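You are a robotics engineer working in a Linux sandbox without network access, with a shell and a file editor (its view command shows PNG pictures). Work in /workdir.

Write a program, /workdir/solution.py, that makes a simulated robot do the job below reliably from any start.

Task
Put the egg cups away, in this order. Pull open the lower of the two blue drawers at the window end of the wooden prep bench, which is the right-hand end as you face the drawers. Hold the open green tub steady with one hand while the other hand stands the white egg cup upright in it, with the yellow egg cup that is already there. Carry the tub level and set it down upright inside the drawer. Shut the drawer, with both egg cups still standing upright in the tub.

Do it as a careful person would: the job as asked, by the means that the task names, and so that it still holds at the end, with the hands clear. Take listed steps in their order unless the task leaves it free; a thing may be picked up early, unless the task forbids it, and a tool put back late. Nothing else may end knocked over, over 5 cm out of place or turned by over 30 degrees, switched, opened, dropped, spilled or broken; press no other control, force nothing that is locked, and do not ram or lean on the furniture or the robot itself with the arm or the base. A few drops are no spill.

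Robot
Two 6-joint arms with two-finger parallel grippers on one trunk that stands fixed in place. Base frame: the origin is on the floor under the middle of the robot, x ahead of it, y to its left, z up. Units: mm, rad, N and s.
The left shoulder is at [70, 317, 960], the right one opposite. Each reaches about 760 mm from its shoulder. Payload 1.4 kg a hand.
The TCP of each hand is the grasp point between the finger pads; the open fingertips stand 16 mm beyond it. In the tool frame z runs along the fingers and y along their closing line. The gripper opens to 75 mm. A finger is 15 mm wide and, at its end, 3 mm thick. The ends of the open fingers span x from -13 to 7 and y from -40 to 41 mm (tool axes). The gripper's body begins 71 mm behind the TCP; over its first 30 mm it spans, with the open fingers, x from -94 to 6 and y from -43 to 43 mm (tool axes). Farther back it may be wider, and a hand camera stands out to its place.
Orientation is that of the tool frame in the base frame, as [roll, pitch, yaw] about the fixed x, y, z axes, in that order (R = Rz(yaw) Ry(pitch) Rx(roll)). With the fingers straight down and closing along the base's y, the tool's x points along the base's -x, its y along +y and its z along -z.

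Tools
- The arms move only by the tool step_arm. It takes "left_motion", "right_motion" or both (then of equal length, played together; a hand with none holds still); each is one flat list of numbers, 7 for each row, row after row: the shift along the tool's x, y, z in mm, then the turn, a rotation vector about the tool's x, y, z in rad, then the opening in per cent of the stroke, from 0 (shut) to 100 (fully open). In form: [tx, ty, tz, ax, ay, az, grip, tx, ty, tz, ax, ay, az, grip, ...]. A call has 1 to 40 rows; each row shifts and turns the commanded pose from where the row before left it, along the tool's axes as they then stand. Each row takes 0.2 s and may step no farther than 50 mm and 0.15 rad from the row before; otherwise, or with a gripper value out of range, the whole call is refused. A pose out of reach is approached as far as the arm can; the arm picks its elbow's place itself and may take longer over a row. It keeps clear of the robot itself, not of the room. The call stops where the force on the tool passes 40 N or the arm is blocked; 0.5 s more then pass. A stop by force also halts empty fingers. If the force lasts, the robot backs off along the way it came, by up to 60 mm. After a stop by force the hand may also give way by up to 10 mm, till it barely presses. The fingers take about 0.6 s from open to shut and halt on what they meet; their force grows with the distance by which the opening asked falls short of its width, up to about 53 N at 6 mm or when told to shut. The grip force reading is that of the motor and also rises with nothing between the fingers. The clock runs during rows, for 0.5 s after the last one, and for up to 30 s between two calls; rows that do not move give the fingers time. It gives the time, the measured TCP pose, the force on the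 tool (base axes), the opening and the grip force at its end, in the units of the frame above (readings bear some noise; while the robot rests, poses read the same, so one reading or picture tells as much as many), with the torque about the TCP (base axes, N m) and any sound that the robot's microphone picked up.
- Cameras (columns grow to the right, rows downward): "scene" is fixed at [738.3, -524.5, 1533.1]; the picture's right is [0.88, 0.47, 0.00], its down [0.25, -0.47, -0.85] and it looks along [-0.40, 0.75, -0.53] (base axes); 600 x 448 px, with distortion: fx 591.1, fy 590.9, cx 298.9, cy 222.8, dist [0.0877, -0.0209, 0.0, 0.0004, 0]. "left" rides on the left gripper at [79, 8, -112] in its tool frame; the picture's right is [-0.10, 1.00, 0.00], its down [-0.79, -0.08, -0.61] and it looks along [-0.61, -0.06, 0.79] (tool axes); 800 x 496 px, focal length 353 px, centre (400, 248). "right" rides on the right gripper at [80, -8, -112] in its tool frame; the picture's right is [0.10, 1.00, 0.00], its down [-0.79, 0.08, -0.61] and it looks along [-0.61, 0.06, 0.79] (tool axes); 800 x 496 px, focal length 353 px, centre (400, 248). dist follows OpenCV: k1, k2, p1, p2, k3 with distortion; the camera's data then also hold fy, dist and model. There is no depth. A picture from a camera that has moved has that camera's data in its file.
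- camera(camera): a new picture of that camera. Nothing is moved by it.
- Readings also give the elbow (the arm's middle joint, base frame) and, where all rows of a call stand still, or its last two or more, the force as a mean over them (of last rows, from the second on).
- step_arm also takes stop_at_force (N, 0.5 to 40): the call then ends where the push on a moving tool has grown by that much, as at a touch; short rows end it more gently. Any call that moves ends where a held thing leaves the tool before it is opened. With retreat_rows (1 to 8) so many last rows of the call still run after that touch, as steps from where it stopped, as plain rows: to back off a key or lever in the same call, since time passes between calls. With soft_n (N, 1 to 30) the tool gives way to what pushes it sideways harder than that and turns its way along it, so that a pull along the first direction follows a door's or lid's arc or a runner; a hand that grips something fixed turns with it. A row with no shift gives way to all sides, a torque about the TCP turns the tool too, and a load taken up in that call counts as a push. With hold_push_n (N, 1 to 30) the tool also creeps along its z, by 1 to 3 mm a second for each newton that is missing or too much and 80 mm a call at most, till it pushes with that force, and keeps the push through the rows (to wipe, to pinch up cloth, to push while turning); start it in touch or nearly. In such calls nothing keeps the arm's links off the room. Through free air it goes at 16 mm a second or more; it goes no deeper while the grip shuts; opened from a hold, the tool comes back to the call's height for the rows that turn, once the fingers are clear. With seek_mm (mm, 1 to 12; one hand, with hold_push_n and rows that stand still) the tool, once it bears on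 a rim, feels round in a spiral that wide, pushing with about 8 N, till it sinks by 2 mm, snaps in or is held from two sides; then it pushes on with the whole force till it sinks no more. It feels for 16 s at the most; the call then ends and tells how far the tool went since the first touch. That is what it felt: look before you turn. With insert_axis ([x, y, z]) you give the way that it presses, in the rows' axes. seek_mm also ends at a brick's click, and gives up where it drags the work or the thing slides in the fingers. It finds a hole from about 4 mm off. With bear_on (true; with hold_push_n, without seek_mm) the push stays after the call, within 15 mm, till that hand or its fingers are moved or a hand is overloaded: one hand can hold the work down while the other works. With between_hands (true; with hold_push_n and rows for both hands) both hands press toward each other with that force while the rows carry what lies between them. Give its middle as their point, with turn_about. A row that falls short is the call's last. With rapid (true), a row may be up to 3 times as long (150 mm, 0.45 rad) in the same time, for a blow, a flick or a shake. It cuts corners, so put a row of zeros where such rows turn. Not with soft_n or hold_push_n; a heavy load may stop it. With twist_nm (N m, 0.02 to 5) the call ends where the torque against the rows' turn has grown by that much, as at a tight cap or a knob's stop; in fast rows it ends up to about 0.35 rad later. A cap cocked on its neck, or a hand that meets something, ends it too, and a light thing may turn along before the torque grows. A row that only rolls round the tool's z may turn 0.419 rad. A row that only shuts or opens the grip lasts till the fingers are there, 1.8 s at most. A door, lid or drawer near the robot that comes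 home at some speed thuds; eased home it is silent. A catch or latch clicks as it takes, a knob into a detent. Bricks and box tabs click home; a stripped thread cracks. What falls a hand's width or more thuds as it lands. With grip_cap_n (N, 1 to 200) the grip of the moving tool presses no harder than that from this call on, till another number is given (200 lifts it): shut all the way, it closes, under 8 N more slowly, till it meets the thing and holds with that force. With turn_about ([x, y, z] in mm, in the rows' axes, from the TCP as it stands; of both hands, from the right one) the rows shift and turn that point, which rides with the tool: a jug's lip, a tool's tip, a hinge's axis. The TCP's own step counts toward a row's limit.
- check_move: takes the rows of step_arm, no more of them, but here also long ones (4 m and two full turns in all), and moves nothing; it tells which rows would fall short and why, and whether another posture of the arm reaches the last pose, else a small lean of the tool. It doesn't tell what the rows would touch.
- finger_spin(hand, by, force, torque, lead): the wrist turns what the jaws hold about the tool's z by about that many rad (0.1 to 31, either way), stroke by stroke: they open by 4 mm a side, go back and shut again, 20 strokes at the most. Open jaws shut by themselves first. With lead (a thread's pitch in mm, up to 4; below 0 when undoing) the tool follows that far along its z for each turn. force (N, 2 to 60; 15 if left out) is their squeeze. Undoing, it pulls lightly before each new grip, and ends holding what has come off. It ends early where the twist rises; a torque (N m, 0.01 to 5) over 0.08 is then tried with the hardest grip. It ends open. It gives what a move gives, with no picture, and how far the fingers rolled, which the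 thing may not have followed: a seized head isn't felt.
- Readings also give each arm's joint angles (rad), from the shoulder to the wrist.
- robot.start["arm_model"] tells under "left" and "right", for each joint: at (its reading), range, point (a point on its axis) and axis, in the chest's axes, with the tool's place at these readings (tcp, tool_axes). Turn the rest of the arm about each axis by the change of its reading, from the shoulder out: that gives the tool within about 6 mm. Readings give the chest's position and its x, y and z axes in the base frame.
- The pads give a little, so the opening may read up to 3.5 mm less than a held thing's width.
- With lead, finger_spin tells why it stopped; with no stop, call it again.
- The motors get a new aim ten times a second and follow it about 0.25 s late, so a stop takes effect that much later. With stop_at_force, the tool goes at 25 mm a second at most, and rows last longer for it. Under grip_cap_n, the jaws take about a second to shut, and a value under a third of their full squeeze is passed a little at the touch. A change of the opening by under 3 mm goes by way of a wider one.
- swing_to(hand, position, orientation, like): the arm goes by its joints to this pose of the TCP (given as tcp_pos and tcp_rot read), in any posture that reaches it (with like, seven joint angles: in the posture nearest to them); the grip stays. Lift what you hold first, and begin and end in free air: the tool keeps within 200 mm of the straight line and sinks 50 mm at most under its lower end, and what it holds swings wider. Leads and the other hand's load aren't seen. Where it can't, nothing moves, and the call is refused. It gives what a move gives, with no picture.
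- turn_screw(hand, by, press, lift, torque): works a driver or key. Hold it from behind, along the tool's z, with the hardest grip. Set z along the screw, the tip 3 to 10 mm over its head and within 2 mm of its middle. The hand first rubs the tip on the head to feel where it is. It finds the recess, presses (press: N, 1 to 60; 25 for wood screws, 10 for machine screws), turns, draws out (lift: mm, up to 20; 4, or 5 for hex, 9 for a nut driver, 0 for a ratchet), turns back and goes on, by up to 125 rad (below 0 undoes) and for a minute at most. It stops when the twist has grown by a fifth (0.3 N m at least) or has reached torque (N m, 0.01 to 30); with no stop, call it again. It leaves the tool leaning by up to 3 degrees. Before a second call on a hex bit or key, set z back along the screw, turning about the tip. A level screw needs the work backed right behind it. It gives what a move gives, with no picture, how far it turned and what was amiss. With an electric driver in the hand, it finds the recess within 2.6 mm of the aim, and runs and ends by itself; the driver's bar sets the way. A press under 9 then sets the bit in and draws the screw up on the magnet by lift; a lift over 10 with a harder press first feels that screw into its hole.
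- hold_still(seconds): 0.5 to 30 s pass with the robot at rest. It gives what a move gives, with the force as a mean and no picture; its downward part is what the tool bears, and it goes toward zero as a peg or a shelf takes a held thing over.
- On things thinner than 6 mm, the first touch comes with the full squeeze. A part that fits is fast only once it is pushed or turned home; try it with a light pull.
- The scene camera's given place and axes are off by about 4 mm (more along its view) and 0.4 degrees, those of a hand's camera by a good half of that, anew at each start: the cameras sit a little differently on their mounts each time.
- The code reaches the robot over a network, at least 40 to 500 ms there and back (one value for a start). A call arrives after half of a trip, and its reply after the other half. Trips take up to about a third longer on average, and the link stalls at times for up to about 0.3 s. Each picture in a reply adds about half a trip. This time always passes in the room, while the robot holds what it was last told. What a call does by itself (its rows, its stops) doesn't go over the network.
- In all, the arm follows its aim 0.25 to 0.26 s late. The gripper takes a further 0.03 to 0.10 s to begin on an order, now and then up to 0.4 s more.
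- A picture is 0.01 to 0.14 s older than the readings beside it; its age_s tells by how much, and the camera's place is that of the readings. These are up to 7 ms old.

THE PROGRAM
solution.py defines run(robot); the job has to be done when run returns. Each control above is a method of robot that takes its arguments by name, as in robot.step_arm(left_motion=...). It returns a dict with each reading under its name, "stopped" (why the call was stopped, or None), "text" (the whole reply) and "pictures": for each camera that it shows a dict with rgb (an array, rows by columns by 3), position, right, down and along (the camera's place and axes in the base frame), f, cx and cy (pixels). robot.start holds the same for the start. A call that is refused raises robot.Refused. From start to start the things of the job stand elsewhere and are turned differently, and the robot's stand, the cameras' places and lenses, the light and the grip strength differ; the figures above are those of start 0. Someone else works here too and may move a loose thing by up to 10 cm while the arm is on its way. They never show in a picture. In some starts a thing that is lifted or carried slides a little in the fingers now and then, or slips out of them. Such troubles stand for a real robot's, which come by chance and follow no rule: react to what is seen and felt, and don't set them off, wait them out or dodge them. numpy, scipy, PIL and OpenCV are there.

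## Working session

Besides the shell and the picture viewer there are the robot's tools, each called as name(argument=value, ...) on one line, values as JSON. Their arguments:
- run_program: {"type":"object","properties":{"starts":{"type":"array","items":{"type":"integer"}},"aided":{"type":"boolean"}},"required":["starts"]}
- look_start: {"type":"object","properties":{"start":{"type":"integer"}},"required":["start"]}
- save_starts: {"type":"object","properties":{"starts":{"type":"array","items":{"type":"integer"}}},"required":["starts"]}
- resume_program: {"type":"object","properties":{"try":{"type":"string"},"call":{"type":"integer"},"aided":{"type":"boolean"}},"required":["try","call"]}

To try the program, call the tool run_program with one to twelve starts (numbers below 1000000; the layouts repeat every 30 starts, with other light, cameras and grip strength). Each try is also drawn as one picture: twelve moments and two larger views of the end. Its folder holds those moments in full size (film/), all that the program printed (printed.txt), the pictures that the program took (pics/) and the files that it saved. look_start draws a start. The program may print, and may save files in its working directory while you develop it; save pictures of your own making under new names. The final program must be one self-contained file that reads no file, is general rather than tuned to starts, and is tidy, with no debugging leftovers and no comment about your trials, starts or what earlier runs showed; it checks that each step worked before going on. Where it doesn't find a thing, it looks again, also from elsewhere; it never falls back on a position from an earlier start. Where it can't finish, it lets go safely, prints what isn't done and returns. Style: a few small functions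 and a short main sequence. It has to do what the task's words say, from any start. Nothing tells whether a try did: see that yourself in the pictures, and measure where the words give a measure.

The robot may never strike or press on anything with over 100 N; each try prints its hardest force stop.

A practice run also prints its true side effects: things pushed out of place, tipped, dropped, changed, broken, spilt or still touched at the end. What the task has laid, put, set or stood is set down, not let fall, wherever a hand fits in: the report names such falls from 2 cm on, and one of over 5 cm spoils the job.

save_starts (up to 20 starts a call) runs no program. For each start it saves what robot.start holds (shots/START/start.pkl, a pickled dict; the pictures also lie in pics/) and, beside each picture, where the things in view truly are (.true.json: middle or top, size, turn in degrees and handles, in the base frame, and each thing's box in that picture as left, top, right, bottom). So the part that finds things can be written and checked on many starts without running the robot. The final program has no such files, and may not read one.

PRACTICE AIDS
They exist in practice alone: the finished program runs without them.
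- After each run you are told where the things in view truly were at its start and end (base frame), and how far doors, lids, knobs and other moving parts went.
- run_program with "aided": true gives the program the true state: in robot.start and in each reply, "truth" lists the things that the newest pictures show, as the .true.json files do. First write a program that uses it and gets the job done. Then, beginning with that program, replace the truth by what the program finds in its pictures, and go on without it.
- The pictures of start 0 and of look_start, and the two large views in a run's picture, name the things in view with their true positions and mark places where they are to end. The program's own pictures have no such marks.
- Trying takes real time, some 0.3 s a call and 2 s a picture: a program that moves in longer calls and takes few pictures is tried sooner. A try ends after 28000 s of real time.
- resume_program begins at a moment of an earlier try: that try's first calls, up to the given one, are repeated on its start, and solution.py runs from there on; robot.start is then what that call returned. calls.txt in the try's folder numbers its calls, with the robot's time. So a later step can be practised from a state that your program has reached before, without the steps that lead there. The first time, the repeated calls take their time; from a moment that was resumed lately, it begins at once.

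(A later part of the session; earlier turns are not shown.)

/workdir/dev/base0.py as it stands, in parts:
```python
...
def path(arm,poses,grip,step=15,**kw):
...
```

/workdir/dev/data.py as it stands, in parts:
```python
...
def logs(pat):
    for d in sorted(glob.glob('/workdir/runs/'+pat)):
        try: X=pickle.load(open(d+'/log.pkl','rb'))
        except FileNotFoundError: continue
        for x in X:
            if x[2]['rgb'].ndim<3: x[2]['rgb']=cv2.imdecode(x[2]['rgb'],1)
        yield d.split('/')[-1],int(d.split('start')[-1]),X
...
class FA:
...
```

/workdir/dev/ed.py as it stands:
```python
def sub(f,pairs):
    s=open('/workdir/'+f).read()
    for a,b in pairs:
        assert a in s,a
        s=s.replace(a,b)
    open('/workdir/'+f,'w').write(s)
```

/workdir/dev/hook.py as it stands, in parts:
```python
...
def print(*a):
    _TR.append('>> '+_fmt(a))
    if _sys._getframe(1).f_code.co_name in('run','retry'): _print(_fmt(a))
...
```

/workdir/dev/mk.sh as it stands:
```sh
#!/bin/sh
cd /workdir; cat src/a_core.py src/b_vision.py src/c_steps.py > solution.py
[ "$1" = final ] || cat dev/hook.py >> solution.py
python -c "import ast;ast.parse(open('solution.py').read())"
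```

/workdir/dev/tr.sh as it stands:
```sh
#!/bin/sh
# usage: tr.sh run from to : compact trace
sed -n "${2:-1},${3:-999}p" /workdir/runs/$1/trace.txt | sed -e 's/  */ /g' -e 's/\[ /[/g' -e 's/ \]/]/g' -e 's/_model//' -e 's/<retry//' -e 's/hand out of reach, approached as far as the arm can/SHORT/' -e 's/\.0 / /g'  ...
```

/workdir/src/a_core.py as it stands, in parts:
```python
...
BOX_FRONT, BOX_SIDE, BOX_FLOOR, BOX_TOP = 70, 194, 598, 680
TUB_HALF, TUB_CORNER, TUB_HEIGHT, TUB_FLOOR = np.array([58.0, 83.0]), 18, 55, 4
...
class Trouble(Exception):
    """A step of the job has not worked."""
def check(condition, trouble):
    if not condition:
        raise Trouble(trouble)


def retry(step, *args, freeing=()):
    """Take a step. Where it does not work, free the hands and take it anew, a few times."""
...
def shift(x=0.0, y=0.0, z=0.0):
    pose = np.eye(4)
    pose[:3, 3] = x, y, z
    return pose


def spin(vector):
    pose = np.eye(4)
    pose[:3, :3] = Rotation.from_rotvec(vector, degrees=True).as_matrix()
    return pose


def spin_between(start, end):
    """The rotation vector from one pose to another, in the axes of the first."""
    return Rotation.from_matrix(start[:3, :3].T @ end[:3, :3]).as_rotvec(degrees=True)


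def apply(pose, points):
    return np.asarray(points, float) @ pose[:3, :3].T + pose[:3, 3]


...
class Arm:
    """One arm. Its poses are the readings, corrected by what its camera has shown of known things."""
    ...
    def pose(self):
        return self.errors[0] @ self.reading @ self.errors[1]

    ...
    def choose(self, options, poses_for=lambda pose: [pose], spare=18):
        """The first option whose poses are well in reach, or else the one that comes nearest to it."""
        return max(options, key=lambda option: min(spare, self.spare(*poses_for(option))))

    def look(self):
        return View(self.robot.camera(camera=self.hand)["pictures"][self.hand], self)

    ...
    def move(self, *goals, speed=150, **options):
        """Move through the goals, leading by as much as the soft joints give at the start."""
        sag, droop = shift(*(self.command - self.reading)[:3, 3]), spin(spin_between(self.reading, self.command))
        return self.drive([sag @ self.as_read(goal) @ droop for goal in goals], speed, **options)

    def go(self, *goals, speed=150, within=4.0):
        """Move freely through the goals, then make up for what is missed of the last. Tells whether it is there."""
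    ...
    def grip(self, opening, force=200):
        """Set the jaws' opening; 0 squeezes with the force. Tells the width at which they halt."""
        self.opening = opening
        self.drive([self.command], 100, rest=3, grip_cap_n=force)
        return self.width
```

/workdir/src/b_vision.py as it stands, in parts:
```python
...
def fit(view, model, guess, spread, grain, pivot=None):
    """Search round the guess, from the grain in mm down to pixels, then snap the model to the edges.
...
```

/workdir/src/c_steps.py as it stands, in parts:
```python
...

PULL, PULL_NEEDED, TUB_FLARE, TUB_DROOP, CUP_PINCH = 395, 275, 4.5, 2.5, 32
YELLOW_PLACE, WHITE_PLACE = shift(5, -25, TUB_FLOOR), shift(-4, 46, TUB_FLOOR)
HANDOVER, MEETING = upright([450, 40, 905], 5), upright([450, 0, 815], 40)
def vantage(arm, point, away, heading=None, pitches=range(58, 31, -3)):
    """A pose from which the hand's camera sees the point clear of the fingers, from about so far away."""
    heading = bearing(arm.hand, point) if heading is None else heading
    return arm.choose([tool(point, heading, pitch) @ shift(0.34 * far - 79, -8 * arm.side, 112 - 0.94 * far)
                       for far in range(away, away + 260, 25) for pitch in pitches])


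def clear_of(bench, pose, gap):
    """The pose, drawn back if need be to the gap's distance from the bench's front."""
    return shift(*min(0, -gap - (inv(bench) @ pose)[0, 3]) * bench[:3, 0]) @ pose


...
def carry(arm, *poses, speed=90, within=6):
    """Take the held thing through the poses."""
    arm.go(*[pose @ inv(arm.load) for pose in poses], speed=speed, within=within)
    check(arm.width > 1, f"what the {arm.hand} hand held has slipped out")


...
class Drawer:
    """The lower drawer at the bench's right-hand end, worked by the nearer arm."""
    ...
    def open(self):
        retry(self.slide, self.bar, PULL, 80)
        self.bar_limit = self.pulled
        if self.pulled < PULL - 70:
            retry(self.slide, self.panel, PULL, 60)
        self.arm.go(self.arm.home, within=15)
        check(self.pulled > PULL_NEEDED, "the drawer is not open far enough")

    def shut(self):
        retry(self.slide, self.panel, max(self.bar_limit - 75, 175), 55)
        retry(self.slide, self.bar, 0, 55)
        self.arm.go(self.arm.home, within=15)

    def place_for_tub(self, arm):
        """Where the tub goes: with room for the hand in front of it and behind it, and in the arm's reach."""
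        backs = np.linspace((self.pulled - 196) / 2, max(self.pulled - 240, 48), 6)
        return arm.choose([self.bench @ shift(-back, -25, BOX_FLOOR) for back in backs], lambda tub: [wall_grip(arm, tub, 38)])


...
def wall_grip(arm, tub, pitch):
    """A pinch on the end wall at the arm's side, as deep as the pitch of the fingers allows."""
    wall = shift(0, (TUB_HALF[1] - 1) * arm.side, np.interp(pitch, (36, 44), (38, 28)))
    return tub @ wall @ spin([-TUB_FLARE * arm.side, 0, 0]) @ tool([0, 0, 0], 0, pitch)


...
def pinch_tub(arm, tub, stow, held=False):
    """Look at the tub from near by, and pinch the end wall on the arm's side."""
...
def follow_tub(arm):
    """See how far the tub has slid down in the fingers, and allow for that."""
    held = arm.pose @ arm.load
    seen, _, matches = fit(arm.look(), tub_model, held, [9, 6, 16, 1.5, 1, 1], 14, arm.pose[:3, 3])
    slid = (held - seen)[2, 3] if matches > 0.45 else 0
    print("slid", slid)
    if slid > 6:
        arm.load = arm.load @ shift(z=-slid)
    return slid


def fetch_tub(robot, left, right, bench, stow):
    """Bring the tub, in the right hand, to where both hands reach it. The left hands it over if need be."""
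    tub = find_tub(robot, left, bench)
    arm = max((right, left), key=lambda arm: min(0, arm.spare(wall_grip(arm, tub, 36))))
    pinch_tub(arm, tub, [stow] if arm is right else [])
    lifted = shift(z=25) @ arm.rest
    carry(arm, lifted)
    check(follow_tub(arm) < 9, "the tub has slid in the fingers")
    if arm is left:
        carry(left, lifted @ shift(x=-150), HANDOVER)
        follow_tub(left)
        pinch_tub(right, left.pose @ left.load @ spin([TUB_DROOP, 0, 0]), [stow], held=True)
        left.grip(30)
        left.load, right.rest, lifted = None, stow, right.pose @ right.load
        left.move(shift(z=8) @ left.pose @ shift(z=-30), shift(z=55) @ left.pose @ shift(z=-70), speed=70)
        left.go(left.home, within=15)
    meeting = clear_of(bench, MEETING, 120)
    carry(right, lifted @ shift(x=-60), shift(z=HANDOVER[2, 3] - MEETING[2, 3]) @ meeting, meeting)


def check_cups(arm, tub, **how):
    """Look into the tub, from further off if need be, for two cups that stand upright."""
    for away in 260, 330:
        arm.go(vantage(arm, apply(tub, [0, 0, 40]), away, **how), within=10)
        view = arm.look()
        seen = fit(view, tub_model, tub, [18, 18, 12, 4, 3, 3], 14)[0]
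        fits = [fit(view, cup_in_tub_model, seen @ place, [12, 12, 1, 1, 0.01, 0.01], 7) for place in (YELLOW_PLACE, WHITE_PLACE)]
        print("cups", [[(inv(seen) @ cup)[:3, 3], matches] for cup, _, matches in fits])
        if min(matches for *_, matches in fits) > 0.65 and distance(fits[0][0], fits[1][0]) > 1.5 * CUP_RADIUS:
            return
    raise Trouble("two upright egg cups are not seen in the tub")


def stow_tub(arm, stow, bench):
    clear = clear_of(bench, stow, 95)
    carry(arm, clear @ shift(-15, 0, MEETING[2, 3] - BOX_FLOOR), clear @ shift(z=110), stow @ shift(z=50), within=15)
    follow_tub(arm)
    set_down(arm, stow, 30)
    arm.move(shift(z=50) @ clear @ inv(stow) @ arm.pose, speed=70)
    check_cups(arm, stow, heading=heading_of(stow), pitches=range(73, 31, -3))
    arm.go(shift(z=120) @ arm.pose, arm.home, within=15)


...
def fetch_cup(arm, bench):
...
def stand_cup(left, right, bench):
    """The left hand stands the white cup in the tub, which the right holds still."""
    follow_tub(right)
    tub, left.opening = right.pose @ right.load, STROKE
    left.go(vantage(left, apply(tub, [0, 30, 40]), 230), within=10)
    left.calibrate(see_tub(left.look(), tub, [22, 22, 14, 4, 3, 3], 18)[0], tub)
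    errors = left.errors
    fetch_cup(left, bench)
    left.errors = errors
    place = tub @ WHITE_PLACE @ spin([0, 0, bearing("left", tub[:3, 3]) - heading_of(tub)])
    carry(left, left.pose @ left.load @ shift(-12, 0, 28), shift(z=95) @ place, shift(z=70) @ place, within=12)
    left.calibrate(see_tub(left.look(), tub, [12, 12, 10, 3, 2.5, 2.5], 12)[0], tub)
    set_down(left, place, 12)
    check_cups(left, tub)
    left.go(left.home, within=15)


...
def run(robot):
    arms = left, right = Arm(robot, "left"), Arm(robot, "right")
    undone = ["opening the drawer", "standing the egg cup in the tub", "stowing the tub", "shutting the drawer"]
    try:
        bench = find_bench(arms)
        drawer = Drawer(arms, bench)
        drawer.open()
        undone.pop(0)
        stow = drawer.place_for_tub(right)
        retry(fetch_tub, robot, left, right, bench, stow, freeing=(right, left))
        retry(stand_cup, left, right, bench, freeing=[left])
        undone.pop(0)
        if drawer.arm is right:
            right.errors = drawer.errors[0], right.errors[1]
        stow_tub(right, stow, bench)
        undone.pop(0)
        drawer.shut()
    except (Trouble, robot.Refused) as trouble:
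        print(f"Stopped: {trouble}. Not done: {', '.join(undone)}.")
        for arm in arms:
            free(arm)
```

View /workdir/dev/m.png

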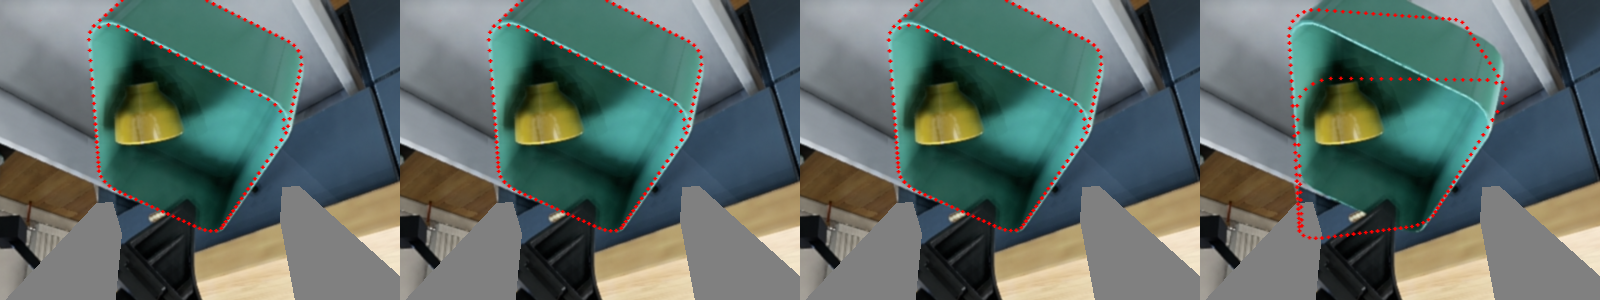

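```bash
cd /workdir; cp -r src dev/src_019; cat dev/ed.py; python - <<'EOF'
import sys; sys.path[:0]=['dev']
from ed import sub
sub('src/c_steps.py',[
('''PULL, PULL_NEEDED, TUB_FLARE, TUB_DROOP, CUP_PINCH = 395, 275, 4.5, 2.5, 32
YELLOW_PLACE, WHITE_PLACE = shift(5, -25, TUB_FLOOR), shift(-4, 46, TUB_FLOOR)''',
'''PULL, PULL_NEEDED, TUB_FLARE, TUB_DROOP, TUB_SLIP, CUP_PINCH = 395, 275, 4.5, 2.5, 16, 32
YELLOW_PLACE, WHITE_PLACE = shift(0, -25, TUB_FLOOR), shift(-4, 46, TUB_FLOOR)'''),
('''        if self.pulled < PULL - 70:
            retry(self.slide, self.panel, PULL, 60)
''','''        retry(self.slide, self.panel, PULL, 60)
'''),
('''        return arm.choose([self.bench @ shift(-back, -25, BOX_FLOOR) for back in backs], lambda tub: [wall_grip(arm, tub, 38)])
''','''        hold = wall_grip(arm, shift(), 38) if arm.load is None else inv(arm.load)
        return arm.choose([self.bench @ shift(-back, -25, BOX_FLOOR) for back in backs], lambda tub: [tub @ hold], spare=25)
'''),
('''    """See how far the tub has slid down in the fingers, and allow for that."""
    held = arm.pose @ arm.load
    seen, _, matches = fit(arm.look(), tub_model, held, [9, 6, 16, 1.5, 1, 1], 14, arm.pose[:3, 3])
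    slid = (held - seen)[2, 3] if matches > 0.45 else 0
    print("slid", slid)
    if slid > 6:
        arm.load = arm.load @ shift(z=-slid)
    return slid
''','''    """See how far the tub has slid down in the fingers, and allow for that. Infinite where it hangs askew."""
    held = arm.pose @ arm.load
    seen, _, matches = fit(arm.look(), tub_model, held, [9, 6, 16, 1.5, 1, 1], 14, arm.pose[:3, 3])
    slid = (held - seen)[2, 3] if matches > 0.65 else np.inf
    print("slid", slid)
    if 6 < slid < np.inf:
        arm.load = arm.load @ shift(z=-slid)
    return slid


def level_tub(holder, other):
    """See with the other hand's camera how the tub has swung in the holder's fingers, and turn it level."""
    tub = holder.pose @ holder.load
    other.go(vantage(other, apply(tub, [0, 30 * other.side, 25]), 260), within=10)
    view, guesses = other.look(), [tub @ shift(z=-15) @ spin([0, swing, 0]) for swing in (0, -20, 20)]
    fits = [fit(view, tub_model, guess, [22, 22, 14, 4, 4, 4], 18, tub[:3, 3]) for guess in guesses]
    seen, _, matches = max(fits, key=lambda found: found[2])
    check(matches > 0.6, "the tub is not seen in the hand")
    holder.load = spin([0, spin_between(tub, seen)[1], 0]) @ holder.load
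    other.go(other.home, within=15)
    carry(holder, tub, speed=50)
    follow_tub(holder)


def hand_over(giver, taker, place, stow):
    """The taker pinches the tub's free end at the place, and the giver lets go."""
    if follow_tub(giver) > TUB_SLIP:
        level_tub(giver, taker)
    carry(giver, place)
    pinch_tub(taker, giver.pose @ giver.load @ spin([TUB_DROOP * giver.side, 0, 0]), [stow] if taker.side < 0 else [], held=True)
    giver.grip(30)
    giver.load, taker.rest = None, stow if taker.side < 0 else giver.rest
    giver.move(shift(z=8) @ giver.pose @ shift(z=-30), shift(z=55) @ giver.pose @ shift(z=-70), speed=70)
    giver.go(giver.home, within=15)
'''),
('''    """Bring the tub, in the right hand, to where both hands reach it. The left hands it over if need be."""
''','''    """Bring the tub, firmly in the right hand, to where both hands reach it."""
    handover, meeting = clear_of(bench, HANDOVER, 120), clear_of(bench, MEETING, 120)
'''),
('''    if arm is left:
        carry(left, lifted @ shift(x=-150), HANDOVER)
        follow_tub(left)
        pinch_tub(right, left.pose @ left.load @ spin([TUB_DROOP, 0, 0]), [stow], held=True)
        left.grip(30)
        left.load, right.rest, lifted = None, stow, right.pose @ right.load
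        left.move(shift(z=8) @ left.pose @ shift(z=-30), shift(z=55) @ left.pose @ shift(z=-70), speed=70)
        left.go(left.home, within=15)
    meeting = clear_of(bench, MEETING, 120)
    carry(right, lifted @ shift(x=-60), shift(z=HANDOVER[2, 3] - MEETING[2, 3]) @ meeting, meeting)
''','''    if arm is left:
        carry(left, lifted @ shift(x=-150), handover)
        hand_over(left, right, handover, stow)
    carry(right, right.pose @ right.load @ shift(x=-60), shift(z=(handover - meeting)[2, 3]) @ meeting, meeting)
    if follow_tub(right) > TUB_SLIP:
        hand_over(right, left, handover, stow)
        hand_over(left, right, handover, stow)
        carry(right, meeting)
'''),
('''seen @ place, [12, 12, 1, 1, 0.01, 0.01], 7)''','''seen @ place, [17, 12, 1, 1, 0.01, 0.01], 7)'''),
('''def stow_tub(arm, stow, bench):
    clear = clear_of(bench, stow, 95)
''','''def stow_tub(arm, drawer):
    if arm is drawer.arm:
        arm.errors = drawer.errors[0], arm.errors[1]
    stow = drawer.place_for_tub(arm)
    clear = clear_of(drawer.bench, stow, 95)
'''),
('''        stow = drawer.place_for_tub(right)
        retry(fetch_tub, robot, left, right, bench, stow, freeing=(right, left))
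''','''        retry(fetch_tub, robot, left, right, bench, drawer.place_for_tub(right), freeing=(right, left))
'''),
('''        if drawer.arm is right:
            right.errors = drawer.errors[0], right.errors[1]
        stow_tub(right, stow, bench)
''','''        stow_tub(right, drawer)
'''),
('''    follow_tub(right)
    tub, left.opening''','''    tub, left.opening'''),
])
EOF
sh dev/mk.sh
```

```text
def sub(f,pairs):
    s=open('/workdir/'+f).read()
    for a,b in pairs:
        assert a in s,a
        s=s.replace(a,b)
    open('/workdir/'+f,'w').write(s)
```

```bash
cd /workdir; python - <<'EOF'
import sys; sys.path[:0]=['dev']
from ed import sub
sub('src/c_steps.py',[
('''[stow] if taker.side < 0 else [], held=True)''','''[stow], held=True)'''),
('''    giver.load, taker.rest = None, stow if taker.side < 0 else giver.rest
''','''    giver.load, taker.rest = None, taker.choose([giver.rest, stow], lambda tub: [tub @ inv(taker.load)], spare=0)
'''),
('''        hand_over(left, right, handover, stow)
    carry(right, right.pose @ right.load @ shift(x=-60), shift''','''        hand_over(left, right, handover, stow)
        lifted = handover
    carry(right, lifted @ shift(x=-60), shift'''),
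])
EOF
sh dev/mk.sh
```

```text
(no output)
```

resume_program(try="019_start97", call=1, aided=true)

```text
start 97: the program ran to its end; ended at 236 s after 112 calls; force stops 0; side effects: none; picture: runs/024_start97/film.png
truly, at the start (base frame, mm): fourth lower bench drawer from the left middle [812.0, -101.0, 619.0], slid to 0.0 (shut 0.0, open 405.0); egg cup middle [635.0, 224.0, 898.0], turned 126.0 degrees; laundry pod tub middle [670.0, -80.0, 907.0], turned 90.0 degrees; pod tub top [670.0, -80.0, 884.0], turned 90.0 degrees; egg cup middle [685.0, -105.0, 902.0], turned 90.0 degrees; third upper bench drawer from the left middle [813.0, 333.0, 754.0], slid to 0.0 (shut 0.0, open 405.0)
truly, at the end (base frame, mm): fourth lower bench drawer from the left middle [812.0, -101.0, 619.0], slid to 0.4 (shut 0.0, open 405.0); egg cup middle [867.0, -72.0, 620.0], turned 57.0 degrees; laundry pod tub middle [871.0, -114.0, 625.0], turned 89.0 degrees
truly, parts that move: fourth lower bench drawer from the left slides from 0 (shut) to 405 (open) mm: 0 at the start, 0 to 364.5 on the way, 0.4 at the end; third upper bench drawer from the left slides from 0 (shut) to 405 (open) mm: 0 at the start, 0 to 0 on the way, 0 at the end; fourth upper bench drawer from the left slides from 0 (shut) to 405 (open) mm: 0 at the start, 0 to 0 on the way, 0 at the end
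```

```bash
cd /workdir; python dev/sum.py '024*'; sh dev/tr.sh 024_start97 44 80 150
```

```text
024_start97 b95 b96 b87 b77 P338 p++ F-2 P368 t++ t++ t++ p42 t96 S-1 t90 S1 t88 c89 s44 c89 s74 c85 s50 p50 t82 D-3 t89 cy99 cy94 [ 17 -12 4] [-5 43 4] t98 S1 D+2 t99 cy++ cy++ [ 17 -13 4] [-5 42 4] p++ F-1 P285 p98 F+0 P-1 b93 b94 H0.72 | tilt 2 2 | #1 short:go:(1 is at the shoulder); #106 click
 #34 77 r go<pinch_tub<fetch_tub [659 -159 975] w 30.3 
 #35 [pic 7 right] egg[635, 224, 898] t0 y126 lau[670, -80, 907] t0 y90 egg[685, -105, 902] t0 y90.0
 fit tub q 1.00 seen [668.8 -97.9 881.7] head -0.1 lean 0.4 d [-1. -3.3 1.7]
 #36 80.5 r go<pinch_tub<fetch_tub [671 -162 908] w 30.3 
 #37 81.5 r go<pinch_tub<fetch_tub [676 -160 912] w 30.3 
 #38 83 r grip<take_up<pinch_tub [676 -160 913] w 2.2 
>> pitch 42 width 2.20
 #39 84.8 r go<carry<fetch_tub [672 -162 929] w 2.2 
 #40 85.7 r go<carry<fetch_tub [676 -161 930] w 2.2 
 #41 86.7 r go<carry<fetch_tub [675 -161 930] w 2.2 
 #42 87.7 r go<carry<fetch_tub [675 -160 934] w 2.2 
 #43 [pic 8 right] egg[635, 224, 898] t0 y126 lau[669, -81, 927] t1 y90 egg[684, -106, 921] t1 y90.0
 fit tub q 0.96 seen [667. -90.7 902.6] head 0.9 lean 0.4 d [-1.9 4.3 1.8]
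>> slid -1.79
 #44 93.3 r go<carry<fetch_tub [512 -46 870] w 2.2 
 #45 95.1 r go<carry<fetch_tub [506 -46 846] w 2.2 
 #46 [pic 9 right] egg[635, 224, 898] t0 y126 lau[451, 9, 842] t2 y129 egg[472, 10, 837] t2 y128.0
 fit tub q 0.90 seen [447.3 0.4 813.1] head 39.7 lean 0.6 d [-1.2 1.2 -1.3]
>> slid 1.31
 #47 99.1 l go<stand_cup [380 57 948] w 75.2 
 #48 [pic 10 left] egg[635, 224, 898] t0 y126 lau[451, 9, 841] t2 y129 egg[472, 10, 837] t2 y128.0
 fit tub q 0.88 seen [448.5 -13. 817.5] head 37.2 lean 0.7 d [-0. -12.2 3.1]
 #49 102.8 l go<find_cup<fetch_cup [538 160 1068] w 75.2 
 #50 [pic 11 left] egg[635, 224, 898] t0 y126 lau[451, 9, 841] t2 y129 egg[472, 10, 836] t2 y128.0
 fit cup q 0.89 seen [630.2 224.8 881.3] head -0 lean 0.1 d [-0.9 1.1 1.3]
>> spot 0.44
 #51 105.8 l go<sight_cup<fetch_cup [591 220 1000] w 75.2 
 #52 [pic 12 left] egg[635, 224, 898] t0 y126 lau[451, 9, 841] t2 y129 egg[472, 10, 836] t2 y128.0
 fit cup q 0.89 seen [633.7 225.1 881.1] head -0 lean 0.4 d [4.1 0.4 1.1]
>> spot 0.74
 #53 108.1 l go<sight_cup<fetch_cup [612 227 946] w 75.2 
 #54 109.1 l go<sight_cup<fetch_cup [611 228 956] w 75.2 
 #55 [pic 13 left] egg[635, 224, 898] t0 y126 lau[450, 9, 841] t2 y129 egg[472, 10, 836] t2 y128.0
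 fit cup q 0.85 seen [633.2 224. 883.3] head -7.4 lean 0.5 d [0.5 -1.2 3.3]
>> spot 0.50
>> spare 62.01 50.00
 #56 111.9 l go<fetch_cup<stand_cup [630 225 930] w 75.2 
```

```bash
cd /workdir; cat > dev/z35.py <<'EOF'
import sys; sys.path[:0]=['/workdir/dev']
from data import *
for d,n,X in logs('019_start97'):
    def err(x):
        a=FA(x); return [shift(*(a.pose-a.reading)[:3,3]).tolist(),spin(spin_between(a.reading,a.pose)).tolist()]
    bench=[f for x in X for f in x[3].get('fits',[]) if 'sight' in x[0]][0][1]
    load=inv(FA(X[8]).pose)@X[8][3]['fits'][0][1]
    rest=X[6][3]['fits'][0][1]
    S=dict(bench=bench.tolist(),le=err(X[9]),re=err(X[8]),de=err(X[5]),load=load.tolist(),rest=rest.tolist())
open('/workdir/dev/h97.py','w').write('''
S=%r
def run(robot):
    A=np.array
    arms=left,right=Arm(robot,"left"),Arm(robot,"right")
    left.errors=tuple(A(S['le'])); right.errors=tuple(A(S['de'])); bench=A(S['bench'])
    drawer=Drawer(arms,bench); drawer.pulled=drawer.bar_limit=337
    right.errors=tuple(A(S['re'])); right.load=A(S['load']); right.rest=A(S['rest']); right.opening=0
    right.command=shift(0,3,3)@right.reading
    handover, meeting = clear_of(bench, HANDOVER, 120), clear_of(bench, MEETING, 120)
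    stow=drawer.place_for_tub(right)
    try:
        carry(right,meeting)
        if follow_tub(right) > TUB_SLIP:
            hand_over(right, left, handover, stow)
            hand_over(left, right, handover, stow)
            carry(right, meeting)
        retry(stand_cup, left, right, bench, freeing=[left])
        stow_tub(right, drawer)
        drawer.shut()
    except Trouble as t: print("Stopped",t)
'''%S)
EOF
python dev/z35.py; cat src/a_core.py src/b_vision.py src/c_steps.py dev/h97.py dev/hook.py > solution.py
```

```text
(no output)
```

resume_program(try="019_start97", call=30, aided=true)

```text
start 97: the program ran to its end; ended at 267 s after 102 calls; force stops 0; side effects: ramekin broken; pod tub is still touched; ramekin was dropped, not set down; picture: runs/025_start97/film.png
truly, at the start (base frame, mm): fourth lower bench drawer from the left middle [812.0, -101.0, 619.0], slid to 0.0 (shut 0.0, open 405.0); egg cup middle [635.0, 224.0, 898.0], turned 126.0 degrees; laundry pod tub middle [670.0, -80.0, 907.0], turned 90.0 degrees; pod tub top [670.0, -80.0, 884.0], turned 90.0 degrees; egg cup middle [685.0, -105.0, 902.0], turned 90.0 degrees; third upper bench drawer from the left middle [813.0, 333.0, 754.0], slid to 0.0 (shut 0.0, open 405.0)
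truly, at the end (base frame, mm): fourth lower bench drawer from the left middle [481.0, -101.0, 619.0], slid to 331.5 (shut 0.0, open 405.0); egg cup middle [-8663.0, 85311.0, -60007.0], turned -119.0 degrees; laundry pod tub middle [431.0, 8.0, 843.0], turned 129.0 degrees; pod tub top [431.0, 8.0, 819.0], turned 129.0 degrees; egg cup middle [415.0, -20.0, 837.0], turned 129.0 degrees; fourth upper bench drawer from the left middle [813.0, -101.0, 754.0], slid to 0.0 (shut 0.0, open 405.0); water measure middle [910.0, 6.0, 918.0], turned 90.0 degrees
truly, parts that move: fourth lower bench drawer from the left slides from 0 (shut) to 405 (open) mm: 0 at the start, 0 to 331.5 on the way, 331.5 at the end; third upper bench drawer from the left slides from 0 (shut) to 405 (open) mm: 0 at the start, 0 to 0 on the way, 0 at the end; fourth upper bench drawer from the left slides from 0 (shut) to 405 (open) mm: 0 at the start, 0 to 0 on the way, 0 at the end; third lower bench drawer from the left slides from 0 (shut) to 405 (open) mm: -0 at the start, -0 to -0 on the way, -0 at the end
Trying again: what the left hand held has slipped out
Trying again: the white egg cup is not where it was
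Trying again: the white egg cup was not found
Trying again: the white egg cup was not found
Stopped the white egg cup was not found
```

```bash
cd /workdir; sh dev/tr.sh 025_start97 1 100 170
```

```text
 #1 65.9 r go<carry [503 -45 849] w 2.2 
 #2 [pic 0 right] egg[635, 224, 898] t0 y126 lau[445, 11, 811] t25 y127 egg[432, -14, 793] t23 y130.0
 fit tub q 0.51 seen [440.2 4.6 804.9] head 42.1 lean 1.2 d [-8.3 3.6 -9.5]
>> slid inf
 #3 [pic 1 right] egg[635, 224, 898] t0 y126 lau[445, 11, 811] t25 y127 egg[432, -14, 793] t23 y130.0
 fit tub q 0.49 seen [439.4 3.8 805.2] head 42.1 lean 1 d [-9.2 2.7 -9.2]
>> slid inf
 #4 71 l go<level_tub<hand_over [355 71 950] w 75.2 
 #5 [pic 2 left] egg[635, 224, 898] t0 y126 lau[445, 11, 811] t25 y127 egg[431, -14, 793] t23 y130.0
 fit tub q 0.96 seen [454.5 -4.6 785.8] head 35.9 lean 24.4 d [5.9 -5.6 -13.5]
 fit tub q 0.96 seen [454.9 -4.5 785.9] head 36.1 lean 24.9 d [6.3 -5.5 -13.5]
 fit tub q 0.47 seen [435.8 -20.5 798.7] head 35.8 lean 14.3 d [-12.8 -21.5 -0.6]
 #6 76.2 l go<level_tub<hand_over [291 324 1041] w 75.2 
 #7 79.8 r go<carry<level_tub [504 -45 849] w 2.2 
 #8 [pic 3 right] egg[635, 224, 898] t0 y126 lau[435, 1, 818] t2 y129 egg[418, -27, 812] t0 y131.0
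 fit tub q 0.95 seen [430.6 -10.8 789.7] head 39.8 lean 1 d [-19.5 -12.4 -24.8]
>> slid 24.83
 #9 83.9 r go<carry<hand_over [459 -26 951] w 2.2 
 #10 84.8 r go<carry<hand_over [458 -25 962] w 2.2 
 #11 88.1 l go<pinch_tub<hand_over [372 90 1048] w 29.7 
 #12 [pic 4 left] egg[635, 224, 898] t0 y126 lau[430, 52, 929] t1 y94 egg[400, 38, 924] t1 y96.0
 fit tub q 0.89 seen [430.8 27.8 902.2] head 2.9 lean 3.4 d [-18.1 -11.6 -1.]
 #13 90.8 l go<pinch_tub<hand_over [406 120 990] w 29.7 
 #14 [pic 5 left] egg[635, 224, 898] t0 y126 lau[430, 52, 929] t1 y94 egg[400, 38, 924] t1 y96.0
 fit tub q 0.76 seen [451.8 43.8 909.1] head 3.9 lean 3.1 d [2.9 4.3 6.]
 #15 94.2 l go<pinch_tub<hand_over [426 126 938] w 29.7 
 #16 95.2 l go<pinch_tub<hand_over [425 127 930] w 29.7 
 #17 96.2 l go<pinch_tub<hand_over [424 128 930] w 29.7 
 #18 97.1 l go<pinch_tub<hand_over [426 126 934] w 29.7 
 #19 98.7 l grip<take_up<pinch_tub [426 127 934] w 2.3 
>> pitch 50 width 2.30
 #20 100.2 r grip<hand_over [458 -24 966] w 30.3 
 #21 102.8 r hand_over [436 -31 1078] w 30.3 right SHORT: row 10 (row 10: joint 4 at its end (1 is at the shoulder); short by 10 mm and 0 rad)
 #22 106.4 r go<hand_over [295 -304 1042] w 30.3 
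 #23 [pic 6 left] egg[635, 224, 898] t0 y126 lau[428, 53, 930] t1 y93 egg[398, 39, 925] t1 y94.0
 fit tub q 0.87 seen [446.8 42.5 904.9] head 5.5 lean 2.3 d [-2.1 1.2 2.3]
>> slid -2.35
 #24 108.8 l go<carry<hand_over [422 128 935] w 2.3 
 #25 109.7 l go<carry<hand_over [427 124 940] w 2.3 
 #26 113.4 r go<pinch_tub<hand_over [382 -2 1047] w 30.3 
 #27 [pic 7 right] egg[635, 224, 898] t0 y126 lau[430, 50, 933] t1 y93 egg[401, 36, 927] t1 y94.0
 fit tub q 0.85 seen [430.9 45.2 902.7] head 4.5 lean 2.6 d [-19.6 5.3 -2.]
 #28 116.6 r go<pinch_tub<hand_over [421 -22 986] w 30.3 
 #29 117.6 r go<pinch_tub<hand_over [420 -24 991] w 30.3 
 #30 [pic 8 right] egg[635, 224, 898] t0 y126 lau[430, 49, 933] t1 y93 egg[401, 36, 927] t1 y94.0
 fit tub q 0.86 seen [453.8 34.3 908.9] head 5.7 lean 2.5 d [3.3 -5.5 4.3]
 #31 121.2 r go<pinch_tub<hand_over [439 -26 943] w 30.3 
 #32 122.2 r go<pinch_tub<hand_over [440 -27 933] w 30.3 
 #33 123.7 r grip<take_up<pinch_tub [440 -28 932] w 2.1 
>> pitch 50 width 2.10
 #34 125.3 l grip<hand_over [429 123 942] w 30.5 
 #35 128.4 l hand_over [388 121 1048] w 30.5 
 #36 131.4 l go<hand_over [273 323 1049] w 30.5 
 #37 134.6 r go<carry [479 -51 839] w 2.1 
 #38 135.6 r go<carry [486 -46 846] w 2.1 
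 #39 139.2 l go<stand_cup [363 57 951] w 74.4 
 #40 [pic 9 left] egg[635, 224, 898] t0 y126 lau[431, 11, 847] t1 y129 egg[415, -17, 841] t1 y129.0
 fit tub q 0.90 seen [447.9 -0.6 818.6] head 40 lean 1.5 d [-2.4 -0.4 4.5]
 #41 143.1 l go<find_cup<fetch_cup [527 158 1087] w 74.4 
 #42 [pic 10 left] egg[635, 224, 898] t0 y126 lau[432, 11, 847] t1 y129 egg[415, -17, 841] t1 y129.0
 fit cup q 0.92 seen [648.6 224. 876.] head -0 lean 0.6 d [2. 3.8 -4.]
>> spot 0.43
 #43 146.7 l go<sight_cup<fetch_cup [590 223 1004] w 74.4 
 #44 [pic 11 left] egg[635, 224, 898] t0 y126 lau[432, 11, 847] t1 y129 egg[416, -17, 841] t1 y129.0
 fit cup q 0.86 seen [654.3 222.6 876.3] head -0 lean 0.3 d [3.2 -0.7 -3.7]
>> spot 0.73
 #45 149.2 l go<sight_cup<fetch_cup [612 228 947] w 74.4 
 #46 150.2 l go<sight_cup<fetch_cup [611 228 956] w 74.4 
 #47 [pic 12 left] egg[635, 224, 898] t0 y126 lau[432, 11, 847] t1 y129 egg[416, -17, 841] t1 y129.0
 fit cup q 0.78 seen [656.2 221.1 882.7] head -7.4 lean 0.2 d [0.9 -1.6 2.7]
>> spot 0.48
>> spare 61.51 50.00
 #48 153.1 l go<fetch_cup<stand_cup [631 225 930] w 74.4 
 #49 154.1 l go<fetch_cup<stand_cup [635 224 921] w 74.4 
 #50 156.6 l grip<take_up<fetch_cup [637 223 922] w 51.5 
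 #51 159.5 l go<carry<stand_cup [529 145 944] w 27.3 stopped in row 12 (left hand): the held thing left the tool; the commanded pose is now the measured one heard: crash 
 #52 [pic 13 left] egg[-8663, 85311, -60007] t111 y-119 lau[432, 10, 846] t1 y129 egg[416, -18, 840] t1 y129.0
 fit tub q 0.76 seen [457.9 -2.5 814.7] head 41.7 lean 1.3 d [7.6 -2.3 0.6]
 #53 165.8 l go<carry<set_down [402 36 879] w 0 
 #54 166.8 l go<carry<set_down [399 34 875] w 0 
>> Trying again: what the left hand held has slipped out
 #55 168.4 l grip<free [399 34 875] w 29.9 
 #56 172.9 l go<free [267 321 1044] w 29.9 
 #57 176.4 l go<stand_cup [361 55 958] w 74.3 
 #58 [pic 14 left] egg[-8663, 85311, -60007] t111 y-119 lau[432, 9, 845] t1 y129 egg[415, -18, 840] t1 y129.0
 fit tub q 0.90 seen [443.9 -2.3 806.9] head 39 lean 2 d [-6.4 -2.2 -7.2]
 #59 180.1 l go<find_cup<fetch_cup [527 160 1084] w 74.3 
 #60 [pic 15 left] egg[-8663, 85311, -60007] t111 y-119 lau[432, 9, 845] t1 y129 egg[415, -18, 839] t1 y129.0
 fit cup q 0.54 seen [854.8 118. 880.3] head -0 lean 0.1 d [6.2 -5. 0.3]
>> spot 0.19
 #61 182.8 l go<sight_cup<fetch_cup [580 166 1090] w 74.3 
 #62 [pic 16 left] egg[-8663, 85311, -60007] t111 y-119 lau[432, 9, 845] t1 y129 egg[415, -18, 839] t1 y129.0
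 fit cup q 0.43 seen [860.2 113.2 877.8] head -0 lean 0.2 d [5.2 -4.9 -2.2]
>> spot 0.20
>> Trying again: the white egg cup is not where it was
 #63 187 l go<free [276 320 1047] w 74.3 
 #64 190.5 l go<stand_cup [358 54 949] w 74.3 
 #65 [pic 17 left] egg[-8663, 85311, -60007] t111 y-119 lau[431, 9, 845] t1 y129 egg[415, -19, 839] t1 y129.0
 fit tub q 0.88 seen [450.4 -0.6 813.5] head 40.2 lean 0.3 d [0.1 -0.4 -0.7]
 #66 194.3 l go<find_cup<fetch_cup [525 159 1082] w 74.3 
```

```bash
cd /workdir; sed -n 76,84p runs/025_start97/calls.txt; grep -n "#4[89] \|#5[01] " runs/025_start97/trace.txt | sed -e 's/  */ /g' | cut -c1-200; cat > dev/z36.py <<'EOF'
import sys; sys.path[:0]=['/workdir/dev']
from data import *
# cup relative to the hand's belief when over the tub, and grip widths
import re
for d,n,X in logs('01[4-9]*'):
    tr=open('/workdir/runs/%s/trace.txt'%d).read()
    w0=re.findall(r'grip<take_up<fetch_cup.* w ([\d.]+)',tr); w1=re.findall(r'l go<carry<stand_cup.* w ([\d.]+)',tr)
    D=re.findall(r'>> down \[(.*)\]',tr); S=[round(float(s)) for s in re.findall(r'>> slid (-?[\d.]+)',tr)]
    tilt=[[t.get('tilt') for t in x[3]['truth'] if t['name']=='egg cup'] for x in X if x[1]=='left' and x[3]['last']['left_gripper_width']<60 and x[3]['last']['left_gripper_width']>40 and 'stand_cup<' in x[0] and x[3]['truth']]
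    if w0 and (max(S)>4 or abs(float(w0[-1])-float(w1[-1]))>.4 or max(map(max,tilt or [[0]]))>6): print(d,w0,w1,S,[x.split()[-1] for x in D],tilt)
EOF
python dev/z36.py
```

```text
76 150.2 s step_arm
77 150.2 s camera
78 153.1 s step_arm
79 154.1 s step_arm
80 156.6 s step_arm
81 159.5 s step_arm
82 159.6 s camera
83 165.8 s step_arm
84 166.8 s step_arm
73: #48 153.1 l go<fetch_cup<stand_cup [631 225 930] lag [-2.5 -3.1 6.1] w 74.4 
74: #49 154.1 l go<fetch_cup<stand_cup [635 224 921] lag [-1.8 -3.1 6.4] w 74.4 
75: #50 156.6 l grip<take_up<fetch_cup [637 223 922] lag [ 0.4 -3.8 7.4] w 51.5 
76: #51 159.5 l go<carry<stand_cup [529 145 944] lag [133.1 106.9 21.7] w 27.3 stopped in row 12 (left hand): the held thing left the tool; the commanded pose is now the measured one heard: crash stop
014_start19 ['50.3', '50.5'] ['26.4', '0.2'] [-1, -5] ['-0.5', '13.9'] []Traceback (most recent call last):
  File "/workdir/dev/z36.py", line 10, in <module>
    if w0 and (max(S)>4 or abs(float(w0[-1])-float(w1[-1]))>.4 or max(map(max,tilt or [[0]]))>6): print(d,w0,w1,S,[x.split()[-1] for x in D],tilt)
                                                   ~~^^^^
IndexError: list index out of range
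```

```bash
cd /workdir; sed -i 's/if w0 and (max/if w0 and w1 and (max/' dev/z36.py; python dev/z36.py
```

```text
014_start19 ['50.3', '50.5'] ['26.4', '0.2'] [-1, -5] ['-0.5', '13.9'] []
016_start36 ['50.7'] ['50.1'] [3, 3, 19] ['0.7', '0.2'] [[3, 1]]
016_start53 ['50.5'] ['49.9'] [-1, 5, 6] ['1.7', '11.3'] [[4, 2]]
016_start65 ['52.7'] ['52.2'] [7, -1, -4, -2] ['2.1', '13.8'] [[3, 4]]
017_start49 ['51.2'] ['50.2'] [0, -1, -1] ['-2.2', '0.3'] [[2, 1]]
018_start79 ['50.6'] ['50.6'] [-1, 5, 11] ['-0.4', '-0.2'] [[3, 1]]
018_start81 ['50.2'] ['50.2'] [4, 12, 0] ['2.3', '-4.5'] [[1, 0]]
019_start100 ['51.1'] ['51.1'] [0, 7, -2] ['-5.9', '-4.8'] [[2, 2]]
019_start104 ['51.3'] ['50.8'] [-3, -3, -1, -1] ['-4.2', '8.2'] [[1, 3]]
019_start116 ['52.1'] ['52.1'] [-2, 5, -2, 12] ['-2.5', '14.3'] [[1, 1]]
019_start93 ['51.1'] ['50.5'] [13, -1, -1, 6] ['4.9', '-3.9', '3.1'] [[1, 1]]
019_start95 ['52.3'] ['52.3'] [-4, 0, 7, 2] ['-3.5', '15.8'] [[1, 1]]
```

```bash
cd /workdir; cat > dev/h97b.py <<'EOF'

FORCE,DEEP=25,0
def run(robot):
    left=Arm(robot,"left")
    left.command=shift(1.8,3.1,-6.4)@left.reading
    if DEEP: left.go(shift(z=-DEEP)@left.pose,speed=50,within=2)
    print(left.grip(0,FORCE),left.reading[:3,3])
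    start=left.pose
    up=shift(-12,0,28)@start
    end=shift(402-637,36-223,25+DEEP)@start; end[:3,:3]=spin([0,0,-28])[:3,:3]@end[:3,:3]
    r=left.move(up,end,speed=90)
    print(r,left.width,left.reading[:3,3])
    r=robot.camera(camera="left")
    print([(t['name'][:3],t['centre'],t.get('tilt')) for t in r['truth'] if t['name']=='egg cup'])
EOF
cat src/a_core.py src/b_vision.py src/c_steps.py dev/h97b.py > solution.py
```

```text
(no output)
```

resume_program(try="025_start97", call=79, aided=true)

```text
start 97: the program ran to its end; ended at 161 s after 3 calls; force stops 0; side effects: ramekin is still touched; pod tub is still touched; picture: runs/026_start97/film.png
truly, at the start (base frame, mm): fourth lower bench drawer from the left middle [812.0, -101.0, 619.0], slid to 0.0 (shut 0.0, open 405.0); egg cup middle [635.0, 224.0, 898.0], turned 126.0 degrees; laundry pod tub middle [670.0, -80.0, 907.0], turned 90.0 degrees; pod tub top [670.0, -80.0, 884.0], turned 90.0 degrees; egg cup middle [685.0, -105.0, 902.0], turned 90.0 degrees; third upper bench drawer from the left middle [813.0, 333.0, 754.0], slid to 0.0 (shut 0.0, open 405.0)
truly, at the end (base frame, mm): fourth lower bench drawer from the left middle [481.0, -101.0, 619.0], slid to 331.5 (shut 0.0, open 405.0); egg cup middle [404.0, 50.0, 913.0], turned 99.0 degrees; laundry pod tub middle [432.0, 11.0, 845.0], turned 129.0 degrees; pod tub top [433.0, 11.0, 822.0], turned 129.0 degrees; egg cup middle [416.0, -17.0, 840.0], turned 128.0 degrees; fourth upper bench drawer from the left middle [813.0, -101.0, 754.0], slid to 0.0 (shut 0.0, open 405.0); water measure middle [910.0, 6.0, 918.0], turned 90.0 degrees; egg middle [905.0, 97.0, 913.0], turned -82.0 degrees
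truly, parts that move: fourth lower bench drawer from the left slides from 0 (shut) to 405 (open) mm: 0 at the start, 0 to 331.5 on the way, 331.5 at the end; third upper bench drawer from the left slides from 0 (shut) to 405 (open) mm: 0 at the start, 0 to 0 on the way, 0 at the end; fourth upper bench drawer from the left slides from 0 (shut) to 405 (open) mm: 0 at the start, 0 to 0 on the way, 0 at the end; third lower bench drawer from the left slides from 0 (shut) to 405 (open) mm: -0 at the start, -0 to -0 on the way, -0 at the end
51.7 [636.1 224.  923.2]
done 51.7 [401.8  40.8 938.8]
[('egg', [404.0, 50.0, 913.0], 1), ('egg', [416.0, -17.0, 840.0], 1)]
```

```bash
cd /workdir; python - <<'EOF'
import sys; sys.path[:0]=['dev']
from ed import sub
sub('src/c_steps.py',[
('''    arm.go(*[pose @ inv(arm.load) for pose in poses], speed=speed, within=within)
    check(arm.width > 1, f"what the {arm.hand} hand held has slipped out")
''','''    width = arm.width
    arm.go(*[pose @ inv(arm.load) for pose in poses], speed=speed, within=within)
    if arm.width < max(1, 0.65 * width):
        arm.load = None
        raise Trouble(f"what the {arm.hand} hand held has slipped out")
'''),
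('''        arm.load = arm.load @ shift(z=-slid)
''','''        arm.load = inv(arm.pose) @ shift(*(seen - held)[:3, 3]) @ held
'''),
])
EOF
cat src/a_core.py src/b_vision.py src/c_steps.py dev/h97.py dev/hook.py > solution.py
```

```text
(no output)
```

resume_program(try="019_start97", call=30, aided=true)

```text
start 97: the program ran to its end; ended at 305 s after 116 calls; force stops 0; side effects: none; picture: runs/027_start97/film.png
truly, at the start (base frame, mm): fourth lower bench drawer from the left middle [812.0, -101.0, 619.0], slid to 0.0 (shut 0.0, open 405.0); egg cup middle [635.0, 224.0, 898.0], turned 126.0 degrees; laundry pod tub middle [670.0, -80.0, 907.0], turned 90.0 degrees; pod tub top [670.0, -80.0, 884.0], turned 90.0 degrees; egg cup middle [685.0, -105.0, 902.0], turned 90.0 degrees; third upper bench drawer from the left middle [813.0, 333.0, 754.0], slid to 0.0 (shut 0.0, open 405.0)
truly, at the end (base frame, mm): fourth lower bench drawer from the left middle [812.0, -101.0, 619.0], slid to 0.1 (shut 0.0, open 405.0); egg cup middle [846.0, -74.0, 620.0], turned 57.0 degrees; laundry pod tub middle [850.0, -118.0, 625.0], turned 88.0 degrees
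truly, parts that move: fourth lower bench drawer from the left slides from 0 (shut) to 405 (open) mm: 0 at the start, 0 to 331.7 on the way, 0.1 at the end; third upper bench drawer from the left slides from 0 (shut) to 405 (open) mm: 0 at the start, 0 to 0 on the way, 0 at the end; fourth upper bench drawer from the left slides from 0 (shut) to 405 (open) mm: 0 at the start, 0 to 0 on the way, 0 at the end; third lower bench drawer from the left slides from 0 (shut) to 405 (open) mm: -0 at the start, -0 to -0 on the way, -0 at the end
Trying again: the white egg cup is not where it was
```

resume_program(try="023_start97", call=48, aided=true)

```text
start 97: the program ran to its end; ended at 342 s after 129 calls; force stops 0; side effects: none; picture: runs/028_start97/film.png
truly, at the start (base frame, mm): fourth lower bench drawer from the left middle [812.0, -101.0, 619.0], slid to 0.0 (shut 0.0, open 405.0); egg cup middle [635.0, 224.0, 898.0], turned 126.0 degrees; laundry pod tub middle [670.0, -80.0, 907.0], turned 90.0 degrees; pod tub top [670.0, -80.0, 884.0], turned 90.0 degrees; egg cup middle [685.0, -105.0, 902.0], turned 90.0 degrees; third upper bench drawer from the left middle [813.0, 333.0, 754.0], slid to 0.0 (shut 0.0, open 405.0)
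truly, at the end (base frame, mm): fourth lower bench drawer from the left middle [812.0, -101.0, 619.0], slid to -0.0 (shut 0.0, open 405.0); egg cup middle [848.0, -75.0, 620.0], turned 56.0 degrees; laundry pod tub middle [851.0, -118.0, 625.0], turned 87.0 degrees
truly, parts that move: fourth lower bench drawer from the left slides from 0 (shut) to 405 (open) mm: 0 at the start, 0 to 331.5 on the way, -0 at the end; third upper bench drawer from the left slides from 0 (shut) to 405 (open) mm: 0 at the start, 0 to 0 on the way, 0 at the end; fourth upper bench drawer from the left slides from 0 (shut) to 405 (open) mm: 0 at the start, 0 to 0 on the way, 0 at the end; third lower bench drawer from the left slides from 0 (shut) to 405 (open) mm: -0 at the start, -0 to -0 on the way, -0 at the end
Trying again: the white egg cup is not where it was
Trying again: the white egg cup is not where it was
Trying again: the white egg cup is not where it was
```

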